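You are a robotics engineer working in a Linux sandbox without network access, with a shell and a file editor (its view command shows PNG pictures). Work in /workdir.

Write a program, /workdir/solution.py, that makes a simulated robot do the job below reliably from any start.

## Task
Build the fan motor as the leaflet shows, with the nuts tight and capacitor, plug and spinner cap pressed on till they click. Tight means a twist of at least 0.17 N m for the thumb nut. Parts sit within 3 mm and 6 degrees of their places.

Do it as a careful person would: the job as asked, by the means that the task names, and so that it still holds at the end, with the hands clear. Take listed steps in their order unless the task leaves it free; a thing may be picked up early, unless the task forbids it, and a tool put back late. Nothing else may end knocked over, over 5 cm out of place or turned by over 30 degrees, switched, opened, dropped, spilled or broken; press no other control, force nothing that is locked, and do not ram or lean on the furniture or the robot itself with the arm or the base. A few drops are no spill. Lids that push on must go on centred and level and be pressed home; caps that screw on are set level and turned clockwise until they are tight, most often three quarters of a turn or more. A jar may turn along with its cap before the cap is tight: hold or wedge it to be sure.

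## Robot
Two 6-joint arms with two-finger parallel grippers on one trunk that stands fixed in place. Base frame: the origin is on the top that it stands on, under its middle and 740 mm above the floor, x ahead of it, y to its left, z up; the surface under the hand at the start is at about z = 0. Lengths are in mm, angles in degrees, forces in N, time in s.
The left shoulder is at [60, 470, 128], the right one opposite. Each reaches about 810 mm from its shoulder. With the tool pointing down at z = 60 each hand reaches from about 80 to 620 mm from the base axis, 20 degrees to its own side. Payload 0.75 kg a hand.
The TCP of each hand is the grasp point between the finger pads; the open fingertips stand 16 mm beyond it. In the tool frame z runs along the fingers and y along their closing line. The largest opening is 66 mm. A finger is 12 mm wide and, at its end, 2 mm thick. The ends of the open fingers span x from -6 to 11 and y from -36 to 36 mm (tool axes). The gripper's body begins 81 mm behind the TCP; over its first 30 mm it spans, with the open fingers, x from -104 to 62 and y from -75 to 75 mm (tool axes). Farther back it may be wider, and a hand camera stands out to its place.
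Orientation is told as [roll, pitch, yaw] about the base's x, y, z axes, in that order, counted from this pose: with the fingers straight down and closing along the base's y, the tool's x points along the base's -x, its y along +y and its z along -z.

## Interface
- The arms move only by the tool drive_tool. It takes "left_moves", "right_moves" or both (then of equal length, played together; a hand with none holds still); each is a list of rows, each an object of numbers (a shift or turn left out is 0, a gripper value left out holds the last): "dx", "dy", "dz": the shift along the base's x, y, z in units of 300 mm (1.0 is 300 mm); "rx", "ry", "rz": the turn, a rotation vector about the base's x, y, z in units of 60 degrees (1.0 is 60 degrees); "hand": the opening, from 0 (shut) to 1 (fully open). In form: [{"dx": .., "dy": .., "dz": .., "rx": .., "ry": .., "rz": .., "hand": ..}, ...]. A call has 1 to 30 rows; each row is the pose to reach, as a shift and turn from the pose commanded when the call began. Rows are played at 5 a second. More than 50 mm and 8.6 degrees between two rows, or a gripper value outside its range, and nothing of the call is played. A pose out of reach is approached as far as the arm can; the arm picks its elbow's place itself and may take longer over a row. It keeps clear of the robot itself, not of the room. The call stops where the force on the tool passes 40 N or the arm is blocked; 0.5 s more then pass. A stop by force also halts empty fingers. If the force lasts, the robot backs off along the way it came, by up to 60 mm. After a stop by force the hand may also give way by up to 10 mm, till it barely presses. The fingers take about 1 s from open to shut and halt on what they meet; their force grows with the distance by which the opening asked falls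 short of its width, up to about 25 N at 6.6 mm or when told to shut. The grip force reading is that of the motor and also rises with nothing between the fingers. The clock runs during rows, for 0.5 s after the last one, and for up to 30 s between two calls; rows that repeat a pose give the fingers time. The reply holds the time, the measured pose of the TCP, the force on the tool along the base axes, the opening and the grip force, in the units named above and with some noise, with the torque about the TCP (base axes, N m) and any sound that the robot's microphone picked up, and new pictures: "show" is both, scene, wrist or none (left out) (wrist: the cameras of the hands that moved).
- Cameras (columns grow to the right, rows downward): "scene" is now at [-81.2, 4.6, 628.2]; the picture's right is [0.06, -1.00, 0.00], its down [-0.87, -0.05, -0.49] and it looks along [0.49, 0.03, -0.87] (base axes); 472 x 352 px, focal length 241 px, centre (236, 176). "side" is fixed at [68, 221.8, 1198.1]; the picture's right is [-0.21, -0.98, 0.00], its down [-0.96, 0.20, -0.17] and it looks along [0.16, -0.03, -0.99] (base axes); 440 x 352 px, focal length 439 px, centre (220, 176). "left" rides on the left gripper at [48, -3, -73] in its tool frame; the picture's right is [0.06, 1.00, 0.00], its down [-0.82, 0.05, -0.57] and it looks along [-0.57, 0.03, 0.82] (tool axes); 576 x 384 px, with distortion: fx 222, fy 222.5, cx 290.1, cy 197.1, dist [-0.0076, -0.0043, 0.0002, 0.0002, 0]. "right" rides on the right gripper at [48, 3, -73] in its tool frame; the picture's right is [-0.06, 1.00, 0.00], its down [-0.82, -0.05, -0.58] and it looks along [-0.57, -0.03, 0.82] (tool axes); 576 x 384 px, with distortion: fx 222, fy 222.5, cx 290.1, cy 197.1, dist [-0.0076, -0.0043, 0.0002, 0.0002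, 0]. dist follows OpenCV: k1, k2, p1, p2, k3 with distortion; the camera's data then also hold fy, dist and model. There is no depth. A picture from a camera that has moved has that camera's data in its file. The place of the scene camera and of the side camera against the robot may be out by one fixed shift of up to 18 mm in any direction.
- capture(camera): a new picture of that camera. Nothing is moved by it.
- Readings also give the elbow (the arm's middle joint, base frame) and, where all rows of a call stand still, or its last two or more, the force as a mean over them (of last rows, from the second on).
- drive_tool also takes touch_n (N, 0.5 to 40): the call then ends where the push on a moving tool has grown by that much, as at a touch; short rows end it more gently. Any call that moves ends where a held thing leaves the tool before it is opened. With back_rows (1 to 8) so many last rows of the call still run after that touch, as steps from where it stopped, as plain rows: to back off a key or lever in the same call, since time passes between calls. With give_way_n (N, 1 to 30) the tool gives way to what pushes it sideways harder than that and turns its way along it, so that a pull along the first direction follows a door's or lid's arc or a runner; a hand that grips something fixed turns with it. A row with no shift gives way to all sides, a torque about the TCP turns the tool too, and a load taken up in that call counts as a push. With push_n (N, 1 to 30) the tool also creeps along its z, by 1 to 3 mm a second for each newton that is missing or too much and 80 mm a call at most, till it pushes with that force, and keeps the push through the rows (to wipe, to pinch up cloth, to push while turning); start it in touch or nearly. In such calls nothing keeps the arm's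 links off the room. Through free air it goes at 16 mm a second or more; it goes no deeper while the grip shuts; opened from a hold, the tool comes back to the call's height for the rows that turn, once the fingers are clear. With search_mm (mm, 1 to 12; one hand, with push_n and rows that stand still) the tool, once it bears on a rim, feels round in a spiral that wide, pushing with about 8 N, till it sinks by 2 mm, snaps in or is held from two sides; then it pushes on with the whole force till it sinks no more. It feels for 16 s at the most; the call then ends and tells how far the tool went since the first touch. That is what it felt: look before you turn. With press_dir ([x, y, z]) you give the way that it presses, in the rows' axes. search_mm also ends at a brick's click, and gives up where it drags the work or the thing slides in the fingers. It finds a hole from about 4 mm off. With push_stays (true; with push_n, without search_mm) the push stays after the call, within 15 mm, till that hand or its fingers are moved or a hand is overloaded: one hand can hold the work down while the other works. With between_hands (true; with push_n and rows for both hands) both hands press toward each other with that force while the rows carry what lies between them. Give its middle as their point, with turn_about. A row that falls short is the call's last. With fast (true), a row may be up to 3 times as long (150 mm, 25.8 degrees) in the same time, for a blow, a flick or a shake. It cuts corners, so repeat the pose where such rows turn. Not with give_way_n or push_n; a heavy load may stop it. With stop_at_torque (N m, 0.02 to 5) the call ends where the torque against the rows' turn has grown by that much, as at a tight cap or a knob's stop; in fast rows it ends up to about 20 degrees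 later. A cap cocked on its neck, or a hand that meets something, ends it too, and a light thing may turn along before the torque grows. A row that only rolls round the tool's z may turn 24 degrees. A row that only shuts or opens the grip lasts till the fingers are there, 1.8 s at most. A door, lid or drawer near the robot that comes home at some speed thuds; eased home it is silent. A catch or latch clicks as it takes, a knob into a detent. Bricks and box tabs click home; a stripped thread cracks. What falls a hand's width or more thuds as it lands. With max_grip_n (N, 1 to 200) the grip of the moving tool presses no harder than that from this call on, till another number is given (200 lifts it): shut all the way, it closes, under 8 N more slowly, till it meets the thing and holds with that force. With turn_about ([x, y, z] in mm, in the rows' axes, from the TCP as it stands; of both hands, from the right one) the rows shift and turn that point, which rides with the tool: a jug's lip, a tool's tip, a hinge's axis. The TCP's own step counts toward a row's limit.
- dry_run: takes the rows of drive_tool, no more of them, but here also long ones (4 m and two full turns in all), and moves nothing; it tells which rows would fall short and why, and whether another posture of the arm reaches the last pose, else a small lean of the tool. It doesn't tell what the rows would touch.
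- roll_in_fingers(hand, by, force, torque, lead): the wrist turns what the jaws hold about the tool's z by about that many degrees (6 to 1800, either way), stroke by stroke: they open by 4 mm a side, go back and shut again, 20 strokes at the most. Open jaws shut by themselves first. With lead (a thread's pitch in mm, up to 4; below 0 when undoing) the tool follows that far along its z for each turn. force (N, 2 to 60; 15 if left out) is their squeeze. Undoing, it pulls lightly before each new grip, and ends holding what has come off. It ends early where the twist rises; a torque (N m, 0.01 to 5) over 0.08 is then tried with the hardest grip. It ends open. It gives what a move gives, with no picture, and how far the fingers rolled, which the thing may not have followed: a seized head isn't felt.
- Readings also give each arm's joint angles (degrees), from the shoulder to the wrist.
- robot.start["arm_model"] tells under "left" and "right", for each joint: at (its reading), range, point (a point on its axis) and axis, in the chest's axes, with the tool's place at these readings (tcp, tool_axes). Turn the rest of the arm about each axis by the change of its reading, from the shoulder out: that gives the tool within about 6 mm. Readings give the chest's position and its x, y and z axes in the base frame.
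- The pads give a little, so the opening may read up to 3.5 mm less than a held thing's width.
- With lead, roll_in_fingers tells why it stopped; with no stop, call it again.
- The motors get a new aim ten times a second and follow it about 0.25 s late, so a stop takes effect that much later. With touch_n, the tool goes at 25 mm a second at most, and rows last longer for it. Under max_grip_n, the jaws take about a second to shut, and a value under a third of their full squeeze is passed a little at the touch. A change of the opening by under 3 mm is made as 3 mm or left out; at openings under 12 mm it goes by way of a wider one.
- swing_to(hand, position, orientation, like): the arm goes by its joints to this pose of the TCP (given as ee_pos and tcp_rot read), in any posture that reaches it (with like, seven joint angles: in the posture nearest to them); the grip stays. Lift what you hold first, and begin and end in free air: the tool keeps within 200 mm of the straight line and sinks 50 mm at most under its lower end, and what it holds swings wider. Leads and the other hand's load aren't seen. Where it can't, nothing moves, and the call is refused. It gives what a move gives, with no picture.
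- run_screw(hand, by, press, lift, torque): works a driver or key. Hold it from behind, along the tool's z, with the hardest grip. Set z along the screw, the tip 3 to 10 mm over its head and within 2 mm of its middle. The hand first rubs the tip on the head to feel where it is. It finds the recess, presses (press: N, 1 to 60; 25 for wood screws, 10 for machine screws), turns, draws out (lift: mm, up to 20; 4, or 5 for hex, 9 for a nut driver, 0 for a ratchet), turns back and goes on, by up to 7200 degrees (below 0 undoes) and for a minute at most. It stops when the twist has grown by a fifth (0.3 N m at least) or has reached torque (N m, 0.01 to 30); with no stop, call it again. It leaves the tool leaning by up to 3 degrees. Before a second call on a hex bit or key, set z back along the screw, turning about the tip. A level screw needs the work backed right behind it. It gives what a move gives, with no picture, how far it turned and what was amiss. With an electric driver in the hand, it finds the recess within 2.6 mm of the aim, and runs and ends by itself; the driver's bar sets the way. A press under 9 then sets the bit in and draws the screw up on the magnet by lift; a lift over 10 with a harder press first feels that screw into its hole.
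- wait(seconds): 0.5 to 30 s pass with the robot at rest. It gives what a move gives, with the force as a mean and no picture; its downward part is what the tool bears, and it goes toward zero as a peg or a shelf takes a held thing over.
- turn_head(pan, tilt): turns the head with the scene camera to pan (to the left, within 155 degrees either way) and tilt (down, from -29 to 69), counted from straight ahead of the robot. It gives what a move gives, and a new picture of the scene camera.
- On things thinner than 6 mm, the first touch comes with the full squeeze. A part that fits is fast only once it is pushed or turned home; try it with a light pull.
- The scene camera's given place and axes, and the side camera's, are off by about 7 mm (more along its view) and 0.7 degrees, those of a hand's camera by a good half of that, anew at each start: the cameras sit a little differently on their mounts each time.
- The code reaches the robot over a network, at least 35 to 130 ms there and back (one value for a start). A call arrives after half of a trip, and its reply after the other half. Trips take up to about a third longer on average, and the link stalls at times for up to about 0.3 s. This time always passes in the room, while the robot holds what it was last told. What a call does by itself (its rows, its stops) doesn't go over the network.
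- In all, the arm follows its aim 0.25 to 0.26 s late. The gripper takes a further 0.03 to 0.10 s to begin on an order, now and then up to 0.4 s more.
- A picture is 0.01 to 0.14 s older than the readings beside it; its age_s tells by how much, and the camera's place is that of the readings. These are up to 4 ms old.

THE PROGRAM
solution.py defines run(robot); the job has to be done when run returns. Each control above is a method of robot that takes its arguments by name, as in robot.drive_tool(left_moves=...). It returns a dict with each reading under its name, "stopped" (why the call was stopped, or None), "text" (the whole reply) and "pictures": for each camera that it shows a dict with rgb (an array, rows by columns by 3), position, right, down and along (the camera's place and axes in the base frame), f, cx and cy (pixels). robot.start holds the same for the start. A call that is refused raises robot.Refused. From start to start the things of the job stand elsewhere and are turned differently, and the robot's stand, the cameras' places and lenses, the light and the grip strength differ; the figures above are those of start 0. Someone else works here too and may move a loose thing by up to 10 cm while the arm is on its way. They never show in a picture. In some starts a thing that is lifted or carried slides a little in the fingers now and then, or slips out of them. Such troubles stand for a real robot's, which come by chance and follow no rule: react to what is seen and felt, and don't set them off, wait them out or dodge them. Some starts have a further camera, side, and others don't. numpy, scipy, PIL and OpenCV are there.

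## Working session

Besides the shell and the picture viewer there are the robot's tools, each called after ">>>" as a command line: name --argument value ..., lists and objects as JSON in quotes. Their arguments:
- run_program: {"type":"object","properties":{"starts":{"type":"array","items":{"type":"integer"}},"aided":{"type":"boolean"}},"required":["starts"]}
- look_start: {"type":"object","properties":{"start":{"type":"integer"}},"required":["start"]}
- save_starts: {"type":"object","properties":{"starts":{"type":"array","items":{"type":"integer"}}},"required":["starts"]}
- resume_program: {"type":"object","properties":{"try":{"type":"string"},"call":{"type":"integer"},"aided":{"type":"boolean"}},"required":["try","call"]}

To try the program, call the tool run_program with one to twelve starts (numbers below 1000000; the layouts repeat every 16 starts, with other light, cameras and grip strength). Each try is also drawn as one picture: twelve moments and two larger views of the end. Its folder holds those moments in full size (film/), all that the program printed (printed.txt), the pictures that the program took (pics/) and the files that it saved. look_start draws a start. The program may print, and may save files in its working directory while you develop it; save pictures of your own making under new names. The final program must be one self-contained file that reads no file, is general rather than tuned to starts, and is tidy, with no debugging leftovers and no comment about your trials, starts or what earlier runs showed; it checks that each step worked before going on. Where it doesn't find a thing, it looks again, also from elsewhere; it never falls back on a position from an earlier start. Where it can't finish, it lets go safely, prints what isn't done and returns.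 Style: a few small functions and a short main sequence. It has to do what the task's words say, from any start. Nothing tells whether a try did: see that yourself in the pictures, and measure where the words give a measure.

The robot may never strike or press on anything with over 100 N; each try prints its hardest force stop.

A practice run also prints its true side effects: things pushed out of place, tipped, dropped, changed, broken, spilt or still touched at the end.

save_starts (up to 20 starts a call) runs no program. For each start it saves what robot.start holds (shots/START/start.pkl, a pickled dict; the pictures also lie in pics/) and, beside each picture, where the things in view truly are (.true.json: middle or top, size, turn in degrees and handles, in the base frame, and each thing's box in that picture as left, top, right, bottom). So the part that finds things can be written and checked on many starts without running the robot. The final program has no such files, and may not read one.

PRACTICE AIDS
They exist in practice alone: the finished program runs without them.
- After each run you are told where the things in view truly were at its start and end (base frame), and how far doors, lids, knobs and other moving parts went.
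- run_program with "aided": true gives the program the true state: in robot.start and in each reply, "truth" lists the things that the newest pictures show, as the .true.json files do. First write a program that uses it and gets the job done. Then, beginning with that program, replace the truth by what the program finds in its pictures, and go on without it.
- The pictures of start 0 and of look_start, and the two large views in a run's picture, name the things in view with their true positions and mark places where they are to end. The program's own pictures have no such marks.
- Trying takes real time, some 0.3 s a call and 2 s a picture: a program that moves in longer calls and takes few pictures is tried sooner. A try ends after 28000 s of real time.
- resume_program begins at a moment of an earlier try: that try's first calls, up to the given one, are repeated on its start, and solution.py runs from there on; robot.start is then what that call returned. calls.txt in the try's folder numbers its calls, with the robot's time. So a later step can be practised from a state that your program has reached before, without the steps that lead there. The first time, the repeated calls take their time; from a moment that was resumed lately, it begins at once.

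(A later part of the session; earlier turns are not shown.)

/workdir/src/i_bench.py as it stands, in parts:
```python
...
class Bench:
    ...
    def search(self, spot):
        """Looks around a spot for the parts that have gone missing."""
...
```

```bash
cd /workdir; for s in 32 36; do echo == $s; grep -hE "STEP|PECK|SEEN|TAMPED|ROLLED|SQUARED|MISHAP|mishap|UNFIN|END|CRASH|INVENT|pressed" runs/015_start$s/dev.txt | cut -c1-190; done
```

```text
== 32
[61 257s] INVENTORY 19 missing []
[61 257s] STEP 0 bearing cpu 46
[79 319s]  PECK bearing (0, 0) height 1.7 IN
[81 323s]  SEEN bearing released at 3.0 [0.78] [-0.24  0.29 -0.3   0.75  0.21  0.17] sits TRUE [-1.1  0.1 -0.3] tilt 0
[81 323s] STEP 1 stator yoke cpu 50
[97 360s]  PECK stator yoke (0, 0) height 0.5 IN
[99 363s]  SEEN stator yoke released at 1.2 [0.68] [-0.42 -0.39  0.37  0.19  0.09  0.08] sits TRUE [-1.3 -0.3 -1.2] tilt 0
[99 363s] STEP 2 red pole cpu 53
[124 407s]  PECK red pole (0, 0) height 0.0 IN
[126 410s]  SEEN red pole released at 0.6 [0.73] [ 0.17 -0.35 -0.14 -0.04 -0.95 -0.02] sits TRUE [-1.1  0.8 -0.9] tilt 1
[126 410s] STEP 3 red pole cpu 55
[147 447s]  PECK red pole (0, 0) height 0.7 IN
[149 450s]  SEEN red pole released at 1.2 [0.68] [ 0.33 -0.51 -0.08 -0.54 -1.58 -0.02] sits TRUE [-1.7  0.3 -1. ] tilt 1
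[149 450s] STEP 4 yellow pole cpu 57
[171 490s]  PECK yellow pole (0, 0) height 4.2 IN
[173 493s]  SEEN yellow pole released at 4.6 [0.64 0.62 0.21 0.43] [ 0.64  0.04 -0.04  0.46 -2.2  -0.68] sits TRUE [-1.7  1.1 -0.2] tilt 2
[173 493s] STEP 5 yellow pole cpu 60
[215 589s]  PECK yellow pole (0, 0) height 1.1 IN
[217 592s]  SEEN yellow pole released at 1.2 [0.67] [ 0.25 -0.01 -0.07 -1.04 -1.37  0.24] sits TRUE [-1.9  0.8 -0.3] tilt 1
[217 592s] STEP 6 rotor cpu 67
[254 680s]  PECK rotor (0, 0) height 3.7 IN
[256 683s]  SEEN rotor released at 4.1 [0.54 0.54 0.33 0.48] [ 0.81 -0.53 -0.15 -0.26 -0.2   0.7 ] sits TRUE [-1.2  0.9 -0.2] tilt 0
[261 688s]   pressed 6 short by 11.1 push -0.1 None
[263 691s]   pressed 6 short by 10.9 push 0.7 None
[263 691s]   TAMPED 0.9
[265 694s]  SEEN rotor released at 0.0 [0.55] [ 1.9  -0.82 -0.11 -0.33 -0.77  0.72] sits TRUE [-1.6  1.  -0.2] tilt 0
[265 694s] STEP 7 spacer cpu 73
[277 722s]  PECK spacer (0, 0) height 94.1 blocked -1.9
[289 740s]  PECK spacer (-1.1, 0) height -1.3 IN
[291 743s]  SEEN spacer released at -1.1 [0.89] [ 0.28 -0.85 -0.08 -1.32 -1.65 -0.28] sits TRUE [-2.4  0.5 -0.3] tilt 0
[291 743s] STEP 8 bearing cpu 76
[331 834s]  PECK bearing (0, 0) height 0.3 IN
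[333 837s]  SEEN bearing released at 0.9 [0.89] [ 0.34 -0.6   0.16  0.82  3.62  0.94] sits TRUE [-0.8  0.1 -0.5] tilt 0
[333 837s] STEP 9 end shield cpu 83
[349 875s]  PECK end shield (0, 0) height 0.5 IN
[351 878s]  SEEN end shield released at 0.7 [0.8] [-0.23  0.2   0.01  0.5  -0.34  0.03] sits TRUE [-1.3  0.9 -1.4] tilt 0
[351 878s] STEP 10 thumb nut cpu 86
[365 908s]  PECK thumb nut (0, 0) height 5.3 IN
[367 911s]  SEEN thumb nut released at 6.0 [0.9  0.96 0.81] [-4.06 -2.24  3.72 -5.93 11.71 -0.31] OFF TRUE [1.4 2.8 1.6] tilt 0
[372 979s]   ROLLED [ 1.07 -0.15 10.37] roll -148 gap 52.8 None None 750.0 TRUE [-1.2  1.3  3.1] tilt 0
[373 1042s]   ROLLED [0.89 0.06 7.17] roll -145 gap 32.9 None None 900.0 TRUE [-1.2  1.3  1.1] tilt 0
[374 1117s]   ROLLED [5.03 4.31 2.23] roll -100 gap 52.8 the twist at the wrist rose to the torque asked for None 694.0 TRUE [-1.2  1.3 -0.9] tilt 0
[376 1120s]  SEEN thumb nut released at 0.0 [0.95] [-0.16 -0.08 -0.07  0.57 -0.41  0.22] sits TRUE [-1.3  1.4 -0.9] tilt 0
[376 1120s] STEP 11 thumb nut cpu 90
[387 1146s]  PECK thumb nut (0, 0) height 4.8 IN
[389 1150s]  SEEN thumb nut released at 5.2 [0.94 0.95 0.87] [-2.67 -1.29  0.24  1.23  1.5  -0.02] OFF TRUE [-2.9  3.2  4.9] tilt 0
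[393 1218s]   ROLLED [1.58 0.21 5.67] roll -20 gap 34.6 None None 900.0 TRUE [-1.5  0.7  3.2] tilt 0
[394 1279s]   ROLLED [ 1.94 -0.35  3.67] roll -17 gap 32.9 None None 900.0 TRUE [-1.5  0.7  0.2] tilt 0
[395 1317s]   ROLLED [ 1.27 -0.12  4.89] roll -36 gap 33.6 the twist at the wrist rose to the torque asked for None 376.0 TRUE [-1.5  0.7 -0.8] tilt 0
[397 1320s]  SEEN thumb nut released at 0.0 [0.98] [-0.12 -0.62 -0.08 -0.78 -1.91  1.1 ] sits TRUE [-1.8  1.  -0.8] tilt 0
[397 1320s] STEP 12 thumb nut cpu 93
[406 1340s]  PECK thumb nut (0, 0) height 4.5 IN
[408 1344s]  SEEN thumb nut released at 4.6 [1.19 1.18 1.12] [ 3.18  2.12  0.2   4.04 -6.1   0.03] OFF TRUE [0.1 1.9 5.6] tilt 0
[413 1422s]   ROLLED [ 1.03 -1.08  1.68] roll -160 gap 66.1 None None 421.0 TRUE [-2.3  0.3  4.8] tilt 0
[414 1492s]   ROLLED [ 6.28  0.3  10.9 ] roll -155 gap 65.1 None None 317.0 TRUE [-2.3  0.3  3.8] tilt 0
[415 1561s]   ROLLED [ 1.77  0.31 20.79] roll 28 gap 0.0 the grip shut on nothing None 180.0 TRUE [-2.3  0.3  3.8] tilt 0
[417 1564s]  SEEN thumb nut released at 0.0 [0.99] [-1.29  0.72  0.02  1.11 -2.72 -0.31] sits TRUE [-2.8  0.9  2.9] tilt 0
[422 1622s]   ROLLED [-2.27  0.43  1.7 ] roll -149 gap 32.9 None None 900.0 TRUE [-1.2  0.3 -0.1] tilt 0
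[423 1716s]   ROLLED [0.26 1.64 0.56] roll -36 gap 66.1 the twist at the wrist rose to the torque asked for None 491.0 TRUE [-1.2  0.3 -1.1] tilt 0
[425 1719s]  SEEN thumb nut released at 0.0 [0.96] [ 0.27  0.25 -0.16 -2.06 -1.35  0.23] sits TRUE [-2.   0.4 -0.3] tilt 0
[425 1719s] STEP 13 thumb nut cpu 96
[451 1775s]  PECK thumb nut (0, 0) height 8.9 blocked -1.9
[458 1783s]  PECK thumb nut (-1.1, 0) height 7.2 IN
[460 1786s]  SEEN thumb nut released at 8.0 [0.92 0.89 0.84] [ 0.82  2.18  0.16 -2.51 -0.98 -0.94] OFF TRUE [-3.2  1.3  4.3] tilt 0
[465 1856s]   ROLLED [0.46 2.63 2.08] roll -148 gap 65.5 None None 333.0 TRUE [-0.7  0.6  4.5] tilt 0
[466 1921s]   ROLLED [-0.48  1.07  0.24] roll -155 gap 32.9 None None 540.0 TRUE [-0.7  0.6  2.5] tilt 0
[467 1977s]   ROLLED [-4.93  0.78 -6.14] roll -104 gap 27.3 the grip shut on nothing None 331.0 TRUE [-0.7  0.6  1.5] tilt 0
[469 1981s]  SEEN thumb nut released at 0.0 [0.65] [ 0.49 -1.34  0.08 -0.57  1.85 -0.32] sits TRUE [-0.2  1.4  2. ] tilt 0
[475 2059s]   ROLLED [-0.25  0.85 18.38] roll -93 gap 0.7 the grip shut on nothing None 534.0 TRUE [-1.5  0.7  0.1] tilt 0
[477 2063s]  SEEN thumb nut released at 0.0 [1.] [ 0.43 -0.81 -0.01 -0.52  0.76  0.31] sits TRUE [-0.7  1.   0.1] tilt 0
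[482 2128s]   ROLLED [-0.56  0.32  7.1 ] roll -118 gap 34.3 the twist at the wrist rose to the torque asked for None 489.0 TRUE [-1.5  0.4 -0.9] tilt 0
[484 2131s]  SEEN thumb nut released at 0.0 [0.94] [ 0.19 -0.4  -0.13  0.4   0.39  0.62] sits TRUE [-1.   0.9 -0.7] tilt 0
[484 2131s] STEP 14 plug cpu 105
[527 2257s]  PECK plug (0, 0) height 9.9 blocked 0.9
[534 2265s]  PECK plug (-1.1, 0) height 8.5 blocked -0.5
[541 2274s]  PECK plug (1.1, 0) height 8.4 blocked -0.6
[547 2281s]  PECK plug (-0.5, 0.8) height 9.0 blocked 0.0
[553 2289s]  PECK plug (-0.5, -0.8) height 8.8 blocked -0.2
[557 2294s]  PECK plug (-2, 0) height 9.5 blocked 0.5
[563 2302s]  PECK plug (0, 0) height 2.0 IN
[565 2305s]   pressed 14 short by 12.2 push 3.2 snap
[567 2308s]  SEEN plug released at 0.4 [0.76] [ 0.32 -1.18  0.08 -3.16 -0.07  0.17] sits TRUE [-1.5  1.2 -4.3] tilt 1
[567 2308s] STEP 15 capacitor cpu 122
[600 2397s]  PECK capacitor (0, 0) height 6.7 blocked -1.8
[606 2405s]  PECK capacitor (-1.1, 0) height 6.6 blocked -1.9
[614 2414s]  PECK capacitor (1.1, 0) height 7.7 blocked -0.8
[621 2423s]  PECK capacitor (-0.5, 0.8) height 8.0 blocked -0.5
[628 2431s]  PECK capacitor (-0.5, -0.8) height 6.6 blocked -1.9
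[637 2442s]  PECK capacitor (-2, 0) height 3.3 IN
[639 2445s]   pressed 14 short by 9.9 push 3.4 snap
[641 2448s]  SEEN capacitor released at -1.6 [0.67] [-0.07  1.39 -0.15  3.39  0.93 -0.2 ] sits TRUE [-2.1  0.  -0.5] tilt 1
[641 2448s] STEP 16 drive collar cpu 134
[650 2480s] MISHAP the drive collar slipped out of the fingers [ 396.54 -177.14   81.17]
[684 2565s]  PECK drive collar (0, 0) height 1.2 IN
[686 2569s]  SEEN drive collar released at 0.4 [0.79] [-0.23 -0.44 -0.02  1.63 -1.03  0.06] sits TRUE [-1.5  1.   0.7] tilt 1
[686 2569s] STEP 17 impeller cpu 151
[700 2606s]  PECK impeller (0, 0) height 42.0 blocked 2.6
[706 2613s]  PECK impeller (-1.1, 0) height 41.8 blocked 2.4
[710 2619s]  PECK impeller (1.1, 0) height 41.5 blocked 2.1
[715 2626s]  PECK impeller (-0.5, 0.8) height 41.6 blocked 2.2
[721 2634s]  PECK impeller (-0.5, -0.8) height 41.3 blocked 1.9
[728 2643s]  PECK impeller (-2, 0) height 41.7 blocked 2.3
[732 2649s]  PECK impeller (0, 0) height 41.6 blocked 2.2
[739 2658s]  PECK impeller (2, 0) height 41.8 blocked 2.4
[744 2665s]  PECK impeller (0.5, 1.2) height 42.1 blocked 2.7
[749 2672s]  PECK impeller (0.5, -1.2) height 41.9 blocked 2.5
[751 2675s]   mishap the impeller would not go in
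[751 2675s] MISHAP the impeller would not go in None
[768 2714s]  PECK impeller (0, 0) height 40.4 blocked 1.0
[774 2722s]  PECK impeller (-1.1, 0) height 41.5 blocked 2.1
[778 2727s]  PECK impeller (1.1, 0) height 40.6 blocked 1.2
[785 2736s]  PECK impeller (-0.5, 0.8) height 40.9 blocked 1.5
[792 2744s]  PECK impeller (-0.5, -0.8) height 40.6 blocked 1.2
[799 2753s]  PECK impeller (-2, 0) height 40.9 blocked 1.5
[806 2761s]  PECK impeller (0, 0) height 40.7 blocked 1.3
[811 2768s]  PECK impeller (2, 0) height 40.1 blocked 0.7
[817 2776s]  PECK impeller (0.5, 1.2) height 40.8 blocked 1.4
[824 2784s]  PECK impeller (0.5, -1.2) height 39.8 blocked 0.4
[826 2788s]   mishap the impeller would not go in
[826 2788s] MISHAP the impeller would not go in None
[843 2830s]  PECK impeller (0, 0) height 40.5 blocked 1.1
[849 2838s]  PECK impeller (-1.1, 0) height 40.9 blocked 1.5
[856 2848s]  PECK impeller (1.1, 0) height 41.2 blocked 1.8
[861 2855s]  PECK impeller (-0.5, 0.8) height 41.0 blocked 1.6
[866 2862s]  PECK impeller (-0.5, -0.8) height 40.5 blocked 1.1
[870 2868s]  PECK impeller (-2, 0) height 40.3 blocked 0.9
[875 2876s]  PECK impeller (0, 0) height 40.7 blocked 1.3
[880 2883s]  PECK impeller (2, 0) height 40.5 blocked 1.1
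[887 2892s]  PECK impeller (0.5, 1.2) height 40.9 blocked 1.5
[893 2900s]  PECK impeller (0.5, -1.2) height 40.6 blocked 1.2
[895 2904s]   mishap the impeller would not go in
[895 2904s] MISHAP the impeller would not go in None
[915 2950s]  PECK impeller (0, 0) height 40.2 blocked 0.8
[919 2956s]  PECK impeller (-1.1, 0) height 40.1 blocked 0.7
[925 2964s]  PECK impeller (1.1, 0) height 40.3 blocked 0.9
[931 2973s]  PECK impeller (-0.5, 0.8) height 40.5 blocked 1.1
[938 2982s]  PECK impeller (-0.5, -0.8) height 40.3 blocked 0.9
[944 2990s]  PECK impeller (-2, 0) height 40.1 blocked 0.7
[950 2998s]  PECK impeller (0, 0) height 40.2 blocked 0.8
[954 3004s]  PECK impeller (2, 0) height 40.1 blocked 0.7
[958 3010s]  PECK impeller (0.5, 1.2) height 41.1 blocked 1.7
[965 3020s]  PECK impeller (0.5, -1.2) height 40.4 blocked 1.0
[967 3024s]   mishap the impeller would not go in
[967 3024s] MISHAP the impeller would not go in None
[967 3024s] UNFINISHED the impeller would not go in
[967 3024s] STEP 18 spinner cap cpu 210
== 36
[61 264s] INVENTORY 19 missing []
[61 264s] STEP 0 bearing cpu 49
[77 329s]  PECK bearing (0, 0) height 2.3 IN
[79 332s]  SEEN bearing released at 2.9 [0.7] [-0.22  0.27 -0.13  0.93 -0.73 -0.26] sits TRUE [ 4.7 -0.5 -0.1] tilt 0
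[79 332s] STEP 1 stator yoke cpu 52
[96 368s]  PECK stator yoke (0, 0) height 0.4 IN
[98 372s]  SEEN stator yoke released at 0.5 [0.7] [-0.02 -0.53  0.16  0.16 -0.08 -0.32] sits TRUE [ 4.5 -0.9 -0.8] tilt 0
[98 372s] STEP 2 red pole cpu 54
[119 410s]  PECK red pole (0, 0) height -0.3 IN
[121 413s]  SEEN red pole released at -0.1 [0.75] [ 1.16 -0.17 -0.14  0.56 -2.67 -0.61] sits TRUE [ 4.2 -1.1 -0.4] tilt 2
[121 413s] STEP 3 red pole cpu 57
[161 508s]  PECK red pole (0, 0) height -0.3 IN
[163 511s]  SEEN red pole released at -0.1 [0.64] [ 0.12 -1.   -0.1  -0.74 -1.29 -0.54] sits TRUE [ 3.8 -1.3 -0.8] tilt 1
[163 511s] STEP 4 yellow pole cpu 64
[185 553s]  PECK yellow pole (0, 0) height 1.2 IN
[187 556s]  SEEN yellow pole released at 0.8 [0.65] [ 0.09  0.62 -0.07  0.72 -1.6  -0.9 ] sits TRUE [ 4.6 -0.1 -0.1] tilt 2
[187 556s] STEP 5 yellow pole cpu 67
[225 648s]  PECK yellow pole (0, 0) height 0.2 IN
[227 651s]  SEEN yellow pole released at 0.6 [0.61] [ 0.56 -0.48 -0.13 -1.5  -1.53  0.52] sits TRUE [ 4.1  0.4 -0.5] tilt 1
[227 651s] STEP 6 rotor cpu 74
[261 729s]  PECK rotor (0, 0) height 1.6 IN
[263 732s]  SEEN rotor released at 2.2 [0.58] [ 1.66 -1.98 -0.14 -3.01 -1.68 -0.25] sits TRUE [ 5.9 -3.5 -0.6] tilt 0
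[269 739s]   pressed 6 short by 10.7 push 1.4 None
[271 741s]   pressed 6 short by 10.6 push -1.1 None
[271 741s]   TAMPED 0.6
[273 744s]  SEEN rotor released at 0.0 [0.64 0.67 0.44 0.64] [ 2.43 -2.66 -0.05 -1.2  -0.82 -0.37] OFF TRUE [ 3.9 -0.7 -0.5] tilt 0
[282 755s]   pressed 6 short by 10.8 push 1.6 None
[284 758s]   pressed 6 short by 11.0 push -2.1 None
[284 758s]   TAMPED 1.0
[286 761s]  SEEN rotor released at 0.0 [0.68] [ 1.82 -1.47 -0.07 -0.51 -0.46  0.22] sits TRUE [ 4.1 -0.9 -0.5] tilt 0
[286 761s] STEP 7 spacer cpu 80
[305 797s]  PECK spacer (0, 0) height 2.9 IN
[307 800s]  SEEN spacer released at 3.6 [ 0.63  0.59 -0.04 -0.06] [-0.99  0.6  -0.   -0.   -0.91  0.06] sits TRUE [ 3.6 -0.9 -0.2] tilt 0
[307 800s] STEP 8 bearing cpu 82
[349 894s]  PECK bearing (0, 0) height -0.1 IN
[351 897s]  SEEN bearing released at 0.6 [0.95] [-1.64 -0.19  0.27  0.32  1.46 -0.3 ] sits TRUE [ 4.9 -0.7 -0.2] tilt 0
[351 897s] STEP 9 end shield cpu 89
[367 931s]  PECK end shield (0, 0) height 0.1 IN
[369 934s]  SEEN end shield released at 0.3 [0.85] [-0.46  0.61  0.64  0.27 -0.17  0.01] sits TRUE [ 5.  -0.5 -1.2] tilt 0
[369 934s] STEP 10 thumb nut cpu 93
[381 958s]  PECK thumb nut (0, 0) height 5.3 IN
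[383 961s]  SEEN thumb nut released at 4.6 [0.96 0.95 0.91] [ 0.33  4.4  -0.    4.9  -1.5   0.73] OFF TRUE [ 5.5 -5.4  6.4] tilt 0
[389 1021s]   ROLLED [0.09 1.77 2.72] roll -46 gap 32.8 None None 900.0 TRUE [ 5.6 -1.6  4.4] tilt 0
[390 1049s]   ROLLED [ 8.08 -8.5   3.87] roll 15 gap 53.0 the arm was blocked (hand on something outside); the commanded pose is now the measured one None 280.0 TRUE [ 5.6 -1.6  3.4] tilt 0
[392 1052s]  SEEN thumb nut released at 0.0 [0.91] [ 1.   -1.12  0.11 -2.2   2.03 -0.14] sits TRUE [ 3.7 -0.6  2.4] tilt 0
[398 1122s]   ROLLED [-1.43  0.27  3.56] roll 17 gap 35.9 None None 900.0 TRUE [ 5.  -1.4  0.5] tilt 0
[399 1157s]   ROLLED [1.62 7.81 0.5 ] roll -62 gap 53.4 the twist at the wrist rose to the torque asked for None 189.0 TRUE [ 5.  -1.4 -0.5] tilt 0
[401 1160s]  SEEN thumb nut released at 0.0 [0.9] [ 0.08 -0.7  -0.06  1.69  0.29  0.65] sits TRUE [ 5.  -0.7  0.4] tilt 0
[401 1160s] STEP 11 thumb nut cpu 96
[432 1236s]  PECK thumb nut (0, 0) height 4.9 IN
[434 1239s]  SEEN thumb nut released at 5.1 [1.   1.03 0.97] [-3.12 -0.41  0.24  1.79  1.99 -0.17] OFF TRUE [4.1 2.4 4.6] tilt 0
[440 1341s]   ROLLED [ 2.42  1.37 -1.38] roll -23 gap 65.8 None None 900.0 TRUE [ 4.8 -0.5  2.8] tilt 0
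[441 1363s]   ROLLED [  2.23 -19.11   4.54] roll -123 gap 0.0 the grip shut on nothing None 80.0 TRUE [ 4.8 -0.5  2.8] tilt 0
[443 1367s]  SEEN thumb nut released at 0.0 [1.11] [-0.41  1.86  0.11 -0.46 -0.68  0.01] sits TRUE [6.5 0.3 3.2] tilt 0
[450 1436s]   ROLLED [ 0.03 -3.57  2.25] roll -120 gap 35.9 None None 900.0 TRUE [ 4.6 -0.2  0.3] tilt 0
[451 1557s]   ROLLED [-0.53 -0.14  7.07] roll -79 gap 66.0 the twist at the wrist rose to the torque asked for None 391.0 TRUE [ 4.6 -0.2 -0.7] tilt 0
[453 1560s]  SEEN thumb nut released at 0.0 [0.99] [-0.08 -0.01 -0.17 -0.65 -2.62  0.47] sits TRUE [ 4.5  0.3 -0.6] tilt 0
[453 1560s] STEP 12 thumb nut cpu 104
[487 1641s]  PECK thumb nut (0, 0) height 4.7 IN
[489 1644s]  SEEN thumb nut released at 5.3 [1.   1.03 0.99] [ 0.87  1.94  0.29 -0.03 -1.01 -0.03] OFF TRUE [4.7 2.5 5. ] tilt 0
[496 1666s]   ROLLED [ 7.92 -7.6   5.88] roll -149 gap 53.0 the arm was blocked (hand on something outside); the commanded pose is now the measured one None 100.0 TRUE [ 4.  -0.4  5.3] tilt 
[498 1669s]  SEEN thumb nut released at 0.0 [0.93 0.91 0.88] [ 2.53 -1.59  0.24 -0.54 -0.08 -0.23] OFF TRUE [ 6.8 -1.8  5.1] tilt 0
[504 1739s]   ROLLED [-0.99 -0.    8.74] roll -131 gap 66.0 None None 325.0 TRUE [ 4.2 -0.3  4.3] tilt 0
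[505 1802s]   ROLLED [-3.04  0.45  5.4 ] roll -130 gap 32.8 None None 900.0 TRUE [ 4.2 -0.3  2.3] tilt 0
[506 1863s]   ROLLED [-2.41  0.24  1.48] roll -128 gap 32.8 None None 900.0 TRUE [ 4.2 -0.3 -0.7] tilt 0
[507 1909s]   ROLLED [-0.48  0.01  3.73] roll -77 gap 66.0 the twist at the wrist rose to the torque asked for None 153.0 TRUE [ 4.2 -0.3 -0.7] tilt 0
[509 1912s]  SEEN thumb nut released at 0.0 [1.06] [ 0.43 -0.1  -0.2  -2.06  0.32 -1.03] sits TRUE [ 4.1  0.  -0. ] tilt 0
[509 1912s] STEP 13 thumb nut cpu 115
[547 2002s]  PECK thumb nut (0, 0) height 4.1 IN
[549 2004s]  SEEN thumb nut released at 4.1 [0.91 0.92 0.85] [-0.94  2.57  0.19 -2.1  -1.08 -0.11] OFF TRUE [ 1.8 -2.9  5. ] tilt 0
[554 2064s]   ROLLED [0.13 0.82 5.83] roll -113 gap 34.9 None None 900.0 TRUE [ 4.6 -1.8  3.2] tilt 0
[555 2123s]   ROLLED [-0.39  1.42  2.22] roll -110 gap 32.8 None None 900.0 TRUE [ 4.6 -1.8  0.2] tilt 0
[556 2192s]   ROLLED [-0.31  2.9  10.34] roll -123 gap 66.0 the twist at the wrist rose to the torque asked for None 369.0 TRUE [ 4.6 -1.8 -0.8] tilt 0
[558 2194s]  SEEN thumb nut released at 0.0 [1.05] [ 0.02 -0.25 -0.11  1.09  0.76 -0.74] sits TRUE [ 4.9 -1.8 -0.3] tilt 0
[558 2194s] STEP 14 plug cpu 122
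[594 2286s]  PECK plug (0, 0) height 6.7 blocked -2.3
[603 2296s]  PECK plug (-1.1, 0) height 5.1 blocked -3.9
[612 2306s]  PECK plug (1.1, 0) height 5.2 blocked -3.8
[621 2316s]  PECK plug (-0.5, 0.8) height 4.7 blocked -4.3
[630 2326s]  PECK plug (-0.5, -0.8) height 5.4 blocked -3.6
[637 2334s]  PECK plug (-2, 0) height 5.0 blocked -4.0
[642 2340s]  PECK plug (0, 0) height 4.3 IN
[644 2343s]   pressed 14 short by 12.5 push 2.9 None
[646 2346s]   pressed 22 short by 7.3 push 3.0 snap
[648 2349s]  SEEN plug released at -4.9 [0.74] [ 0.2  -1.06  0.06 -1.05 -0.5   0.55] sits TRUE [  4.  -51.9  11.9] tilt 1
[648 2349s] STEP 15 capacitor cpu 132
[682 2434s]  PECK capacitor (0, 0) height 7.2 blocked -1.3
[689 2442s]  PECK capacitor (-1.1, 0) height 6.6 blocked -1.9
[696 2450s]  PECK capacitor (1.1, 0) height 7.1 blocked -1.4
[701 2456s]  PECK capacitor (-0.5, 0.8) height 7.4 blocked -1.1
[710 2466s]  PECK capacitor (-0.5, -0.8) height 1.1 IN
[712 2470s]   pressed 14 short by 9.5 push -0.6 snap
[714 2473s]  SEEN capacitor released at -2.2 [0.8  0.81 0.77] [-0.24  2.02 -0.19  5.    1.35 -0.08] OFF TRUE [ 3.5 51.6 15. ] tilt 1
[714 2473s] STEP 16 drive collar cpu 143
[728 2505s]  PECK drive collar (0, 0) height 0.3 IN
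[730 2508s]  SEEN drive collar released at -0.4 [0.73] [ 0.05  0.63  0.02  1.13  0.24 -0.31] sits TRUE [ 4.2 -0.1  1. ] tilt 1
[730 2508s] STEP 17 impeller cpu 146
[755 2556s]  PECK impeller (0, 0) height 1.4 IN
[757 2559s]  SEEN impeller released at 1.5 [0.73] [-0.15  0.85  0.39 -1.9   0.16  3.  ] sits TRUE [-12.6 -13.2   0.2] tilt 2
[757 2559s] STEP 18 spinner cap cpu 150
[773 2591s]  PECK spinner cap (0, 0) height 11.8 blocked -0.1
[780 2599s]  PECK spinner cap (-1.1, 0) height 11.5 blocked -0.4
[788 2609s]  PECK spinner cap (1.1, 0) height 0.6 IN
[790 2612s]  SEEN spinner cap released at 0.3 [1.04 1.02 0.85] [ 3.33  1.25 -0.09 -0.32  1.74  0.35] OFF TRUE [ -0.9 -11.8 -25.9] tilt 1
[792 2618s] END []
```

View /workdir/runs/015_start36/film.png

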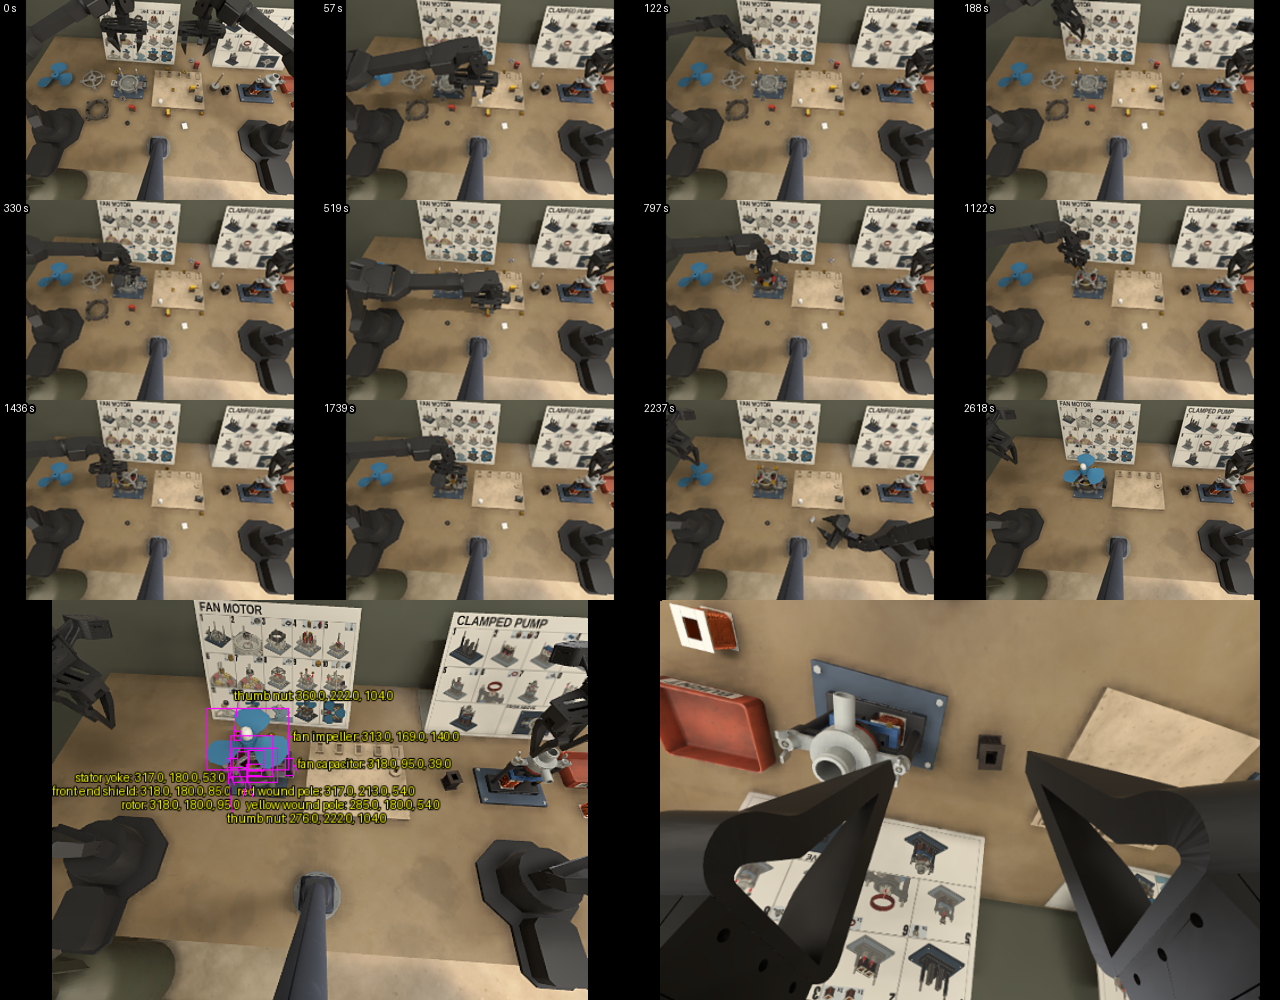

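```bash
cd /workdir; ls runs/015_start36 | grep -v "^d_\|^cp_"; ls runs/015_start36/film; cat runs/015_start36/printed.txt | tail -5; for s in 33 37 40; do echo == $s; sed -n '/STEP 6/,$p' runs/015_start$s/dev.txt | grep -hE "STEP|PECK|SEEN|TAMPED|ROLLED|SQUARED|MISHAP|mishap|UNFIN|END|CRASH|INVENT|pressed|STOP|plan|fitting|hold|guide"  | cut -c1-200 | head -48; done
```

```text
calls.txt
dev.txt
film
film.png
log.pkl
pics
printed.txt
solution.py
00_0s.png
01_57s.png
02_122s.png
03_188s.png
04_330s.png
05_519s.png
06_797s.png
07_1122s.png
08_1436s.png
09_1739s.png
10_2237s.png
11_2618s.png
step 18 bad [] cpu 154
== 33
[253 704s] STEP 6 rotor cpu 76
[253 704s]  fitting 0.020972545979339653 0.0 8.0 0.0
[253 704s]  plans [ inf 4.26]
[253 704s]  plan rotor [ 289.68 -321.29   70.21] move right cost 4.3 lean 0 width 8 tool tilt 0
[262 725s]    hold rotor gap 7.3 len 519 [0.37 0.37] [-1.87  2.09  0.04 -0.71 -1.34  0.5 ] TRUE [-11.9  -2.6  -0.1] tilt 1
[264 734s]    hold rotor gap 7.3 len 517 [0.27 0.27] [ 0.24  0.2   0.01  0.11  0.33 -0.1 ] TRUE [-6.5 -3.5 -0.2] tilt 4
[269 742s]  plans [0.18]
[269 742s]  plan rotor [139.3  -49.17  70.72] direct left cost 0.2 lean 0 width 8 tool tilt 1
[280 768s]    hold rotor gap 7.6 len 569 [0.33 0.33] [-1.78 -0.17  0.03  0.19 -0.85  0.2 ] TRUE [-7.   0.   0.4] tilt 1
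[282 777s]    hold rotor gap 7.6 len 573 [0.34 0.34] [-0.19  0.05  0.01 -0.03 -0.1   0.  ] TRUE [-6.  -2.4 -0.6] tilt 2
[294 791s]  PECK rotor (0, 0) height 27.6 blocked 18.6
[295 793s]    hold rotor gap 7.6 len 596 [0.25 0.25] [ 5.5   0.47  0.01 -0.19  2.67 -0.2 ] TRUE [-7.6 -0.7  0.6] tilt 4
[299 798s]  PECK rotor (-1.1, 0) height 28.3 blocked 19.3
[300 799s]    hold rotor gap 7.6 len 610 [0.27 0.27] [ 3.56  0.14 -0.17 -0.08  1.71 -0.3 ] TRUE [-7.4 -0.5  0.3] tilt 4
[304 804s]  PECK rotor (1.1, 0) height 27.4 blocked 18.4
[305 805s]    hold rotor gap 7.6 len 609 [0.25 0.25] [-0.46 -0.12  0.    0.06 -0.11 -0.04] TRUE [-7.4 -0.9  0.2] tilt 3
[309 809s]  PECK rotor (-0.5, 0.8) height 27.7 blocked 18.7
[310 811s]    hold rotor gap 7.6 len 608 [0.25 0.25] [-0.57  0.13  0.01 -0.05 -0.18 -0.06] TRUE [-7.6 -0.5  1.5] tilt 4
[318 820s]  PECK rotor (-0.5, -0.8) height 25.4 blocked 16.4
[319 821s]    hold rotor gap 7.6 len 621 [0.22 0.22] [ 4.06 -0.49 -0.19  0.19  1.41 -0.16] TRUE [-7.3  0.1  2.5] tilt 6
[327 830s]  PECK rotor (-2, 0) height 24.4 blocked 15.4
[328 832s]    hold rotor gap 7.6 len 659 [0.23 0.23] [ 4.14  0.75 -0.43 -0.37  2.08  0.12] TRUE [-8.   0.3  3.4] tilt 6
[332 836s]  PECK rotor (0, 0) height 24.9 blocked 15.9
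[333 837s]    hold rotor gap 7.6 len 663 [0.28 0.28] [ 2.57 -0.72 -0.25  0.2   0.84 -0.51] TRUE [-6.1 -1.8  3.3] tilt 4
[343 849s]  PECK rotor (2, 0) height 3.3 IN
[345 852s]  SEEN rotor released at 3.7 [0.15 0.24 0.26 0.37] [-2.64  1.23 11.33 13.14  8.96 -0.06] OFF TRUE [ -0.2 -11.9   5. ] tilt 32
[345 852s] MISHAP the rotor does not sit in its place [331.44 119.41 103.71]
[354 891s]  fitting 0.06707526105863362 0.0 8.0 0.0
[387 1026s] INVENTORY 12 missing ['rotor']
[415 1148s]    STOP stopped in row 9 (right hand): the force on the tool passed its limit at 48 N (the readings are from after the stop); the commanded pose is now the measured one
[416 1149s] MISHAP the hand met something on its way None
[416 1149s]  fitting 0.11178057436256889 0.0 8.0 0.0
[446 1274s]    STOP stopped in row 9 (right hand): the force on the tool passed its limit at 48 N (the readings are from after the stop); the commanded pose is now the measured one
[447 1276s] MISHAP the hand met something on its way None
[447 1276s]  fitting 0.11198759759175868 0.0 8.0 0.0
[478 1406s]    STOP stopped in row 10 (right hand): the force on the tool passed its limit at 48 N (the readings are from after the stop); the commanded pose is now the measured one
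[479 1407s] MISHAP the hand met something on its way None
[479 1407s] UNFINISHED the hand met something on its way
[481 1414s] END [6]
== 37
[247 687s] STEP 6 rotor cpu 79
[247 687s]  fitting 0.021376721163945372 0.0 8.0 0.0
[247 687s]  plans [inf]
[247 687s] UNFINISHED the hand has no room to take the rotor
[249 693s] END [6]
== 40
[291 814s] STEP 6 rotor cpu 101
[291 814s]  fitting 0.026834804800748735 0.0 8.0 0.0
[291 814s]  plans [ inf 7.66 4.41]
[291 814s]  plan rotor [ 487.84 -155.53   82.  ] move right cost 4.4 lean 0 width 8 tool tilt 1
[302 839s]    hold rotor gap 7.5 len 525 [0.28 0.28] [ 2.03  0.77  0.   -0.19  1.   -0.27] TRUE [-4.5 -2.5 -3.1] tilt 1
[304 848s]    hold rotor gap 7.5 len 538 [0.3 0.3] [ 0.28 -0.06  0.01  0.12  0.4  -0.12] TRUE [-1.8 -1.  -1.7] tilt 1
[309 855s]  plans [0.16]
[309 855s]  plan rotor [182.72 -36.17  70.44] direct left cost 0.2 lean 0 width 8 tool tilt 0
[320 882s]    hold rotor gap 7.5 len 501 [0.31 0.31] [-0.39  0.9   0.01 -0.19 -0.37  0.26] TRUE [-1.   1.3  0.5] tilt 0
[322 891s]    hold rotor gap 7.5 len 495 [0.37 0.37] [-0.7  -0.41  0.01  0.21 -0.36 -0.04] TRUE [-1.3  0.6 -0.8] tilt 1
[336 908s]  PECK rotor (0, 0) height 2.9 IN
[338 912s]  SEEN rotor released at 3.6 [0.71 0.67 0.46 0.61] [ 2.61 -5.96  0.07 -3.5  -1.36 -0.56] OFF TRUE [ 1.7 -4.2  7.5] tilt 7
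[338 912s] MISHAP the rotor does not sit in its place [369.55 178.67  95.02]
[338 912s]  fitting 0.8754037341558909 0.0 8.0 0.0
[338 912s]  plans [0.07]
[338 912s]  plan rotor [369.55 178.67  95.02] direct left cost 0.1 lean 0 width 8 tool tilt 4
[347 925s] MISHAP the fingers missed the rotor [370.4  177.98  93.37]
[363 996s]  fitting 0.03466375478207482 0.0 8.0 0.0
[402 1164s] INVENTORY 12 missing ['rotor']
[441 1330s] INVENTORY 12 missing ['rotor']
[482 1505s] INVENTORY 12 missing ['rotor']
[482 1505s] UNFINISHED no rotor was found
[483 1512s] END [6]
```

```bash
cd /workdir; for s in 34 38 39; do echo == $s; grep -hE "STEP|PECK|SEEN.*OFF|TAMPED|ROLLED|SQUARED|MISHAP|UNFIN|END|CRASH|INVENT|pressed" runs/015_start$s/dev.txt | python3 -c "
import sys,re
out=[];pk=[]
for l in sys.stdin:
    l=l.rstrip()
    m=re.search(r'PECK .*height (\S+) (IN|blocked)',l)
    if m: pk.append(m[1]+('*' if m[2]=='IN' else '')); continue
    if pk: out[-1]+='  pecks '+' '.join(pk); pk=[]
    l=re.sub(r' cpu \d+','',l); l=l.replace('the twist at the wrist rose to the torque asked for','TIGHT').replace('None ','')
    out.append(l[:150])
print('\n'.join(out))
"; done
```

```text
== 34
[67 280s] INVENTORY 19 missing []
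[67 280s] STEP 0 bearing  pecks 2.7*
[84 331s] STEP 1 stator yoke  pecks 0.2*
[104 375s] STEP 2 red pole  pecks -1.2*
[129 418s] STEP 3 red pole  pecks 0.1*
[170 511s] STEP 4 yellow pole  pecks 27.5 0.9*
[213 611s] STEP 5 yellow pole  pecks 1.6*
[255 712s] STEP 6 rotor  pecks 3.4*
[297 802s]   pressed 6 short by 9.7 push -1.9 None
[299 804s]   pressed 6 short by 9.6 push -0.9 None
[299 804s]   TAMPED -0.4
[301 808s] STEP 7 spacer  pecks -1.2*
[323 848s]  SEEN spacer released at -0.2 [ 0.6   0.54  0.23 -0.05] [  1.27  -0.02  -0.09  -0.12 -10.55  -0.02] OFF TRUE [-0.2  1.  -1.3] tilt 0
[330 857s]   pressed 6 short by 10.0 push -1.1 None
[332 859s]   pressed 6 short by 9.7 push 2.3 None
[332 859s]   TAMPED -0.3
[334 862s]  SEEN spacer released at 0.0 [ 0.73  0.66  0.02 -0.19] [  1.66   0.6   -0.06   3.52 -12.01  -0.62] OFF TRUE [-0.5 -0.  -1.1] tilt 0
[342 872s]   pressed 6 short by 10.1 push 1.2 None
[344 875s]   pressed 6 short by 10.1 push 1.3 None
[344 875s]   TAMPED 0.1
[346 878s] STEP 8 bearing  pecks 0.7*
[380 954s] STEP 9 end shield  pecks 0.5*
[398 994s] STEP 10 thumb nut
[409 1022s] MISHAP the hand met something on its way None  pecks 5.1*
[429 1060s]  SEEN thumb nut released at 6.0 [1.01 0.96 0.93] [ 4.44 -0.77 -0.   -1.07 -7.85  0.72] OFF TRUE [-0.6  1.   4.4] tilt 0
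[436 1159s]   ROLLED [ 4.57 -0.53  0.52] roll -136 gap 65.9 675.0 TRUE [2.8 0.3 3.4] tilt 0
[437 1220s]   ROLLED [1.97 0.46 0.06] roll -133 gap 32.8 900.0 TRUE [2.8 0.3 0.4] tilt 0
[438 1284s]   ROLLED [-2.27 -9.31 37.73] roll -158 gap 66.0 the force on the tool changed by as much as was asked; the commanded pose is now the measu
[445 1358s]   ROLLED [-0.71  4.25  8.13] roll -41 gap 53.0 it turns too hard, or the strokes slip, at about 0.24 N m 580.0 TRUE [ 1.4  1.  -1.4] tilt 
[453 1417s]   ROLLED [ 3.55 -7.24 21.03] roll 29 gap 0.0 the grip shut on nothing 110.0 TRUE [ 2.5  0.1 -0.4] tilt 0
[459 1448s]   ROLLED [ 7.29 14.73 10.07] roll -64 gap 55.1 it turns too hard, or the strokes slip, at about 0.17 N m 139.0 TRUE [ 2.8  0.5 -1.3] tilt 
[461 1451s]  SEEN thumb nut released at 0.0 [0.39 0.41 0.28] [-0.63 -0.2  -0.01  0.8   1.27  0.35] OFF TRUE [ 2.5  0.3 -0.9] tilt 0
[461 1451s] MISHAP the thumb nut does not sit in its place [307.31 120.63 104.49]  pecks 15.0 15.1 15.2 15.1 15.1 14.9 15.3 15.3 14.8 15.0
[574 1677s] MISHAP the thumb nut would not go in None  pecks 11.8 14.8 15.2 15.0 15.3 15.6 15.4 15.3 15.0 15.6
[662 1796s] MISHAP the thumb nut would not go in None
[662 1796s] UNFINISHED the thumb nut would not go in
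[662 1796s] STEP 11 thumb nut
== 38
[77 345s] INVENTORY 19 missing []
[77 345s] STEP 0 bearing  pecks 2.8*
[112 436s] STEP 1 stator yoke
[120 453s] MISHAP the stator yoke slipped out of the fingers [237.24 320.54 156.42]  pecks 1.0*
[143 511s] STEP 2 red pole  pecks 24.1 -0.2*
[194 625s] STEP 3 red pole  pecks 36.5 24.1 25.3 23.3 -0.4*
[262 756s] STEP 4 yellow pole  pecks 1.2*
[286 801s] STEP 5 yellow pole  pecks 1.2*
[311 848s] STEP 6 rotor  pecks 5.1 5.2 5.6 4.1*
[379 970s]  SEEN rotor released at 4.0 [0.52 0.65 0.49 0.59] [-1.16  1.09  3.76  8.87 -0.96 -2.41] OFF TRUE [0.9 3.1 5.7] tilt 8
[387 979s]   pressed 6 short by 19.1 push 1.4 None
[389 981s]   pressed 6 short by 18.7 push 4.1 None
[389 981s]   TAMPED 8.7
[391 984s]  SEEN rotor released at 0.0 [0.62 0.68 0.39 0.62] [-2.66 -2.45  1.02  1.63  3.39 -1.34] OFF TRUE [-0.1 -2.4  6.8] tilt 9
[399 994s]   pressed 6 short by 19.2 push 1.8 None
[401 997s]   pressed 6 short by 18.9 push 3.5 None
[401 997s]   TAMPED 8.9
[411 1010s]   pressed 6 short by 7.0 push -3.0 None
[413 1012s]   pressed 6 short by 3.6 push -1.4 None
[413 1012s]   TAMPED -6.4
[415 1016s]  SEEN rotor released at 0.0 [0.71 0.65 0.46 0.64] [-3.29 -4.11  0.08 -0.9   6.46 -0.07] OFF TRUE [ 2.  -2.9  7.7] tilt 11
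[415 1016s] MISHAP the rotor does not sit in its place [322.88 126.82  94.72]  pecks 9.0 9.1 9.7 9.8 9.8 8.8 9.2 9.8 9.0 9.5
[495 1118s] MISHAP the rotor would not go in None
[502 1132s] MISHAP the rotor is no longer where it was [260.59 281.7   71.  ]  pecks -0.4*
[548 1220s]   pressed 6 short by 10.9 push -2.5 None
[550 1222s]   pressed 6 short by 10.6 push 0.2 None
[550 1222s]   TAMPED 0.6
[552 1225s] STEP 7 spacer  pecks 4.6*
[597 1327s] STEP 8 bearing  pecks 0.3*
[622 1374s] STEP 9 end shield  pecks 0.1*
[640 1412s] STEP 10 thumb nut  pecks 9.1 5.2*
[668 1460s]  SEEN thumb nut released at 5.6 [0.93 0.92 0.88] [ 4.64 -1.09  0.03 -0.56 -7.55  0.34] OFF TRUE [-3.5  1.3  5.3] tilt 0
[675 1529s]   ROLLED [ 0.06 -0.75  2.98] roll -131 gap 52.7 900.0 TRUE [0.2 0.3 3.2] tilt 0
[676 1617s]   ROLLED [21.22  9.52  4.26] roll -151 gap 0.0 the grip shut on nothing 509.0 TRUE [0.2 0.3 2.2] tilt 0
[694 1705s]   ROLLED [1.77 1.23 8.05] roll -160 gap 66.0 321.0 TRUE [-0.3  1.2  1.5] tilt 0
[695 1776s]   ROLLED [-2.78 -6.18 36.33] roll -172 gap 0.0 the grip shut on nothing 170.0 TRUE [-0.3  1.2  0.5] tilt 0
[704 1792s]   ROLLED [-1.07 -3.73 20.18] roll -172 gap 0.0 the jaws are shut, and hold nothing 0.0 TRUE [ 0.1  0.9 -0.2] tilt 0
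[706 1795s] MISHAP the thumb nut does not sit in its place [359.46 171.11 104.54]
[711 1805s] MISHAP the thumb nut slipped out of the fingers [358.73 170.21 136.99]  pecks 15.5 15.8 13.7 15.3 16.0 16.0 16.0 15.8 16.4 16.3
[797 1932s] MISHAP the thumb nut would not go in None  pecks 15.4 15.1 14.9 15.0 15.4 15.7 15.5 13.9 15.1 15.6
[881 2043s] MISHAP the thumb nut would not go in None
[881 2043s] UNFINISHED the thumb nut would not go in
[881 2043s] STEP 11 thumb nut
== 39
[61 263s] INVENTORY 19 missing []
[61 263s] STEP 0 bearing  pecks -0.3*
[78 321s] STEP 1 stator yoke  pecks 0.8*
[98 362s] STEP 2 red pole  pecks -0.4*
[123 406s] STEP 3 red pole  pecks -0.1*
[165 502s] STEP 4 yellow pole  pecks 1.2*
[208 598s] STEP 5 yellow pole  pecks 0.8*
[253 706s] STEP 6 rotor  pecks 3.6*
[316 849s]   pressed 6 short by 10.3 push -2.1 None
[318 852s]   pressed 6 short by 9.5 push 1.1 None
[318 852s]   TAMPED -0.5
[320 855s]  SEEN rotor released at 0.0 [0.59 0.61 0.38 0.55] [ 2.7  -1.46 -0.09 -0.6  -0.63  0.91] OFF TRUE [ 1.9 -0.4 -0.1] tilt 0
[328 866s]   pressed 6 short by 11.2 push -2.0 None
[330 868s]   pressed 6 short by 10.0 push 0.8 None
[330 868s]   TAMPED -0.0
[332 871s] STEP 7 spacer  pecks 94.3 -1.5*
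[360 925s] STEP 8 bearing  pecks 0.6*
[403 1022s] STEP 9 end shield  pecks 0.5*
[422 1062s] STEP 10 thumb nut  pecks 5.6*
[437 1094s]  SEEN thumb nut released at 5.1 [0.95 1.01 0.93] [-0.34 -0.82  4.83  1.76  2.48  0.04] OFF TRUE [ 3.7 -0.2  0.9] tilt 0
[441 1163s]   ROLLED [-0.74 -0.54 13.  ] roll -153 gap 65.5 620.0 TRUE [ 3.6 -1.2  4.7] tilt 0
[442 1230s]   ROLLED [ 2.08 -1.19  3.63] roll -148 gap 65.9 361.0 TRUE [ 3.6 -1.2  3.7] tilt 0
[443 1293s]   ROLLED [ 1.92 -1.09  0.62] roll -145 gap 32.8 900.0 TRUE [ 3.6 -1.2  0.7] tilt 0
[444 1330s]   ROLLED [ 0.81  0.09 -5.78] roll -109 gap 33.0 TIGHT 342.0 TRUE [ 3.6 -1.2 -0.3] tilt 0
[446 1333s] STEP 11 thumb nut  pecks 4.9*
[485 1423s]  SEEN thumb nut released at 5.3 [0.97 0.99 0.96] [-2.76 -0.76  0.27  0.79  1.68 -0.24] OFF TRUE [1.9 2.4 4.9] tilt 0
[491 1491s]   ROLLED [2.16 0.73 0.95] roll -16 gap 32.9 900.0 TRUE [ 2.8 -0.2  3.1] tilt 0
[492 1551s]   ROLLED [0.44 0.27 0.2 ] roll -12 gap 32.8 900.0 TRUE [ 2.8 -0.2  0.1] tilt 0
[493 1605s]   ROLLED [-5.05  1.58 -5.68] roll -112 gap 28.1 the grip shut on nothing 459.0 TRUE [ 2.8 -0.2 -0.9] tilt 0
[502 1681s]   ROLLED [ 0.74  1.55 14.3 ] roll -65 gap 0.0 the grip shut on nothing 164.0 TRUE [ 2.7 -0.1 -0.7] tilt 0
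[509 1737s]   ROLLED [0.92 0.5  3.88] roll -28 gap 65.8 TIGHT 165.0 TRUE [ 2.5 -0.4 -0.3] tilt 0
[511 1740s] STEP 12 thumb nut  pecks 10.2 4.7*
[554 1838s]  SEEN thumb nut released at 5.0 [1.03 1.02 0.98] [ 0.26  3.11  0.25  1.15 -2.05 -0.06] OFF TRUE [2.2 1.8 4.8] tilt 0
[560 1913s]   ROLLED [-1.93  1.47 16.6 ] roll -146 gap 33.8 541.0 TRUE [ 2.2 -1.1  4.1] tilt 0
[561 1974s]   ROLLED [-1.71  1.72 12.  ] roll -144 gap 32.8 900.0 TRUE [ 2.2 -1.1  1.1] tilt 0
[562 2055s]   ROLLED [-10.33  -6.58   4.85] roll -86 gap 33.6 TIGHT 828.0 TRUE [ 2.2 -1.1 -0.9] tilt 0
[564 2058s] STEP 13 thumb nut  pecks 5.0*
[597 2143s]  SEEN thumb nut released at 4.9 [0.93 0.9  0.86] [ 1.25  2.35  0.13 -0.96 -2.19 -0.37] OFF TRUE [ 0.8 -0.5  5.4] tilt 0
[603 2182s]   ROLLED [ 2.32  2.47 -1.7 ] roll -170 gap 20.4 the arm has no room for the strokes 173.0 TRUE [ 3.3 -1.4  5.5] tilt 0
[605 2185s]  SEEN thumb nut released at 0.0 [0.88 0.85 0.87] [-2.66 -2.13  0.16 -0.4   1.81 -0.11] OFF TRUE [ 5.1 -3.2  5.7] tilt 0
[612 2258s]   ROLLED [-0.2   0.88  5.28] roll -149 gap 35.2 400.0 TRUE [ 3.1 -0.8  4.9] tilt 0
[613 2321s]   ROLLED [-0.39  0.96  3.39] roll -148 gap 34.8 900.0 TRUE [ 3.1 -0.8  1.9] tilt 0
[614 2398s]   ROLLED [-1.5   0.89  3.65] roll -59 gap 33.6 TIGHT 771.0 TRUE [ 3.1 -0.8 -0.1] tilt 0
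[616 2400s] STEP 14 plug  pecks 6.5 5.7 6.0 4.7 4.3*
[697 2551s]   pressed 14 short by 16.5 push -0.4 None
[699 2555s]   pressed 22 short by 15.7 push 3.8 None
[701 2558s]  SEEN plug released at 4.1 [0.64 0.84 0.84] [-1.39 -0.44  3.51  9.65 -3.04  0.32] OFF TRUE [  6.  -49.6   9.3] tilt 2
[708 2568s]   pressed 22 short by 21.1 push 2.9 None
[710 2572s]   pressed 30 short by 16.9 push 24.4 None
[710 2572s]   TAMPED 6.9
[712 2575s]  SEEN plug released at 0.0 [0.55 0.58 0.48] [ 1.36 -1.21 -0.12  5.02  1.23 -0.01] OFF TRUE [  1.7 -50.4  12.5] tilt 2
[718 2583s]   pressed 22 short by -1.2 push 4.7 None
[720 2585s]   pressed 30 short by 0.2 push -1.9 None
[720 2585s]   TAMPED -9.8
[728 2597s]   pressed 22 short by 0.1 push 1.9 None
[730 2599s]   pressed 30 short by 0.2 push -1.4 None
[730 2599s]   TAMPED -9.8
[738 2610s]   pressed 22 short by 0.2 push 1.7 None
[740 2612s]   pressed 30 short by -0.3 push 1.3 None
[740 2612s]   TAMPED -10.3
[742 2615s] MISHAP the plug does not sit in its place [314.75 213.36  42.09]
[785 2754s] MISHAP the plug is no longer where it was [285.1  318.15  16.04]  pecks 5.3 5.5 6.5 7.4 7.6 7.6 7.6 7.7 7.3 8.0
[873 2899s] MISHAP the plug would not go in None  pecks 6.3 6.4 6.3 6.3 6.2 5.7 6.0 6.2 5.3 5.8
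[974 3036s] MISHAP the plug would not go in None
[974 3036s] UNFINISHED the plug would not go in
[974 3036s] STEP 15 capacitor
```

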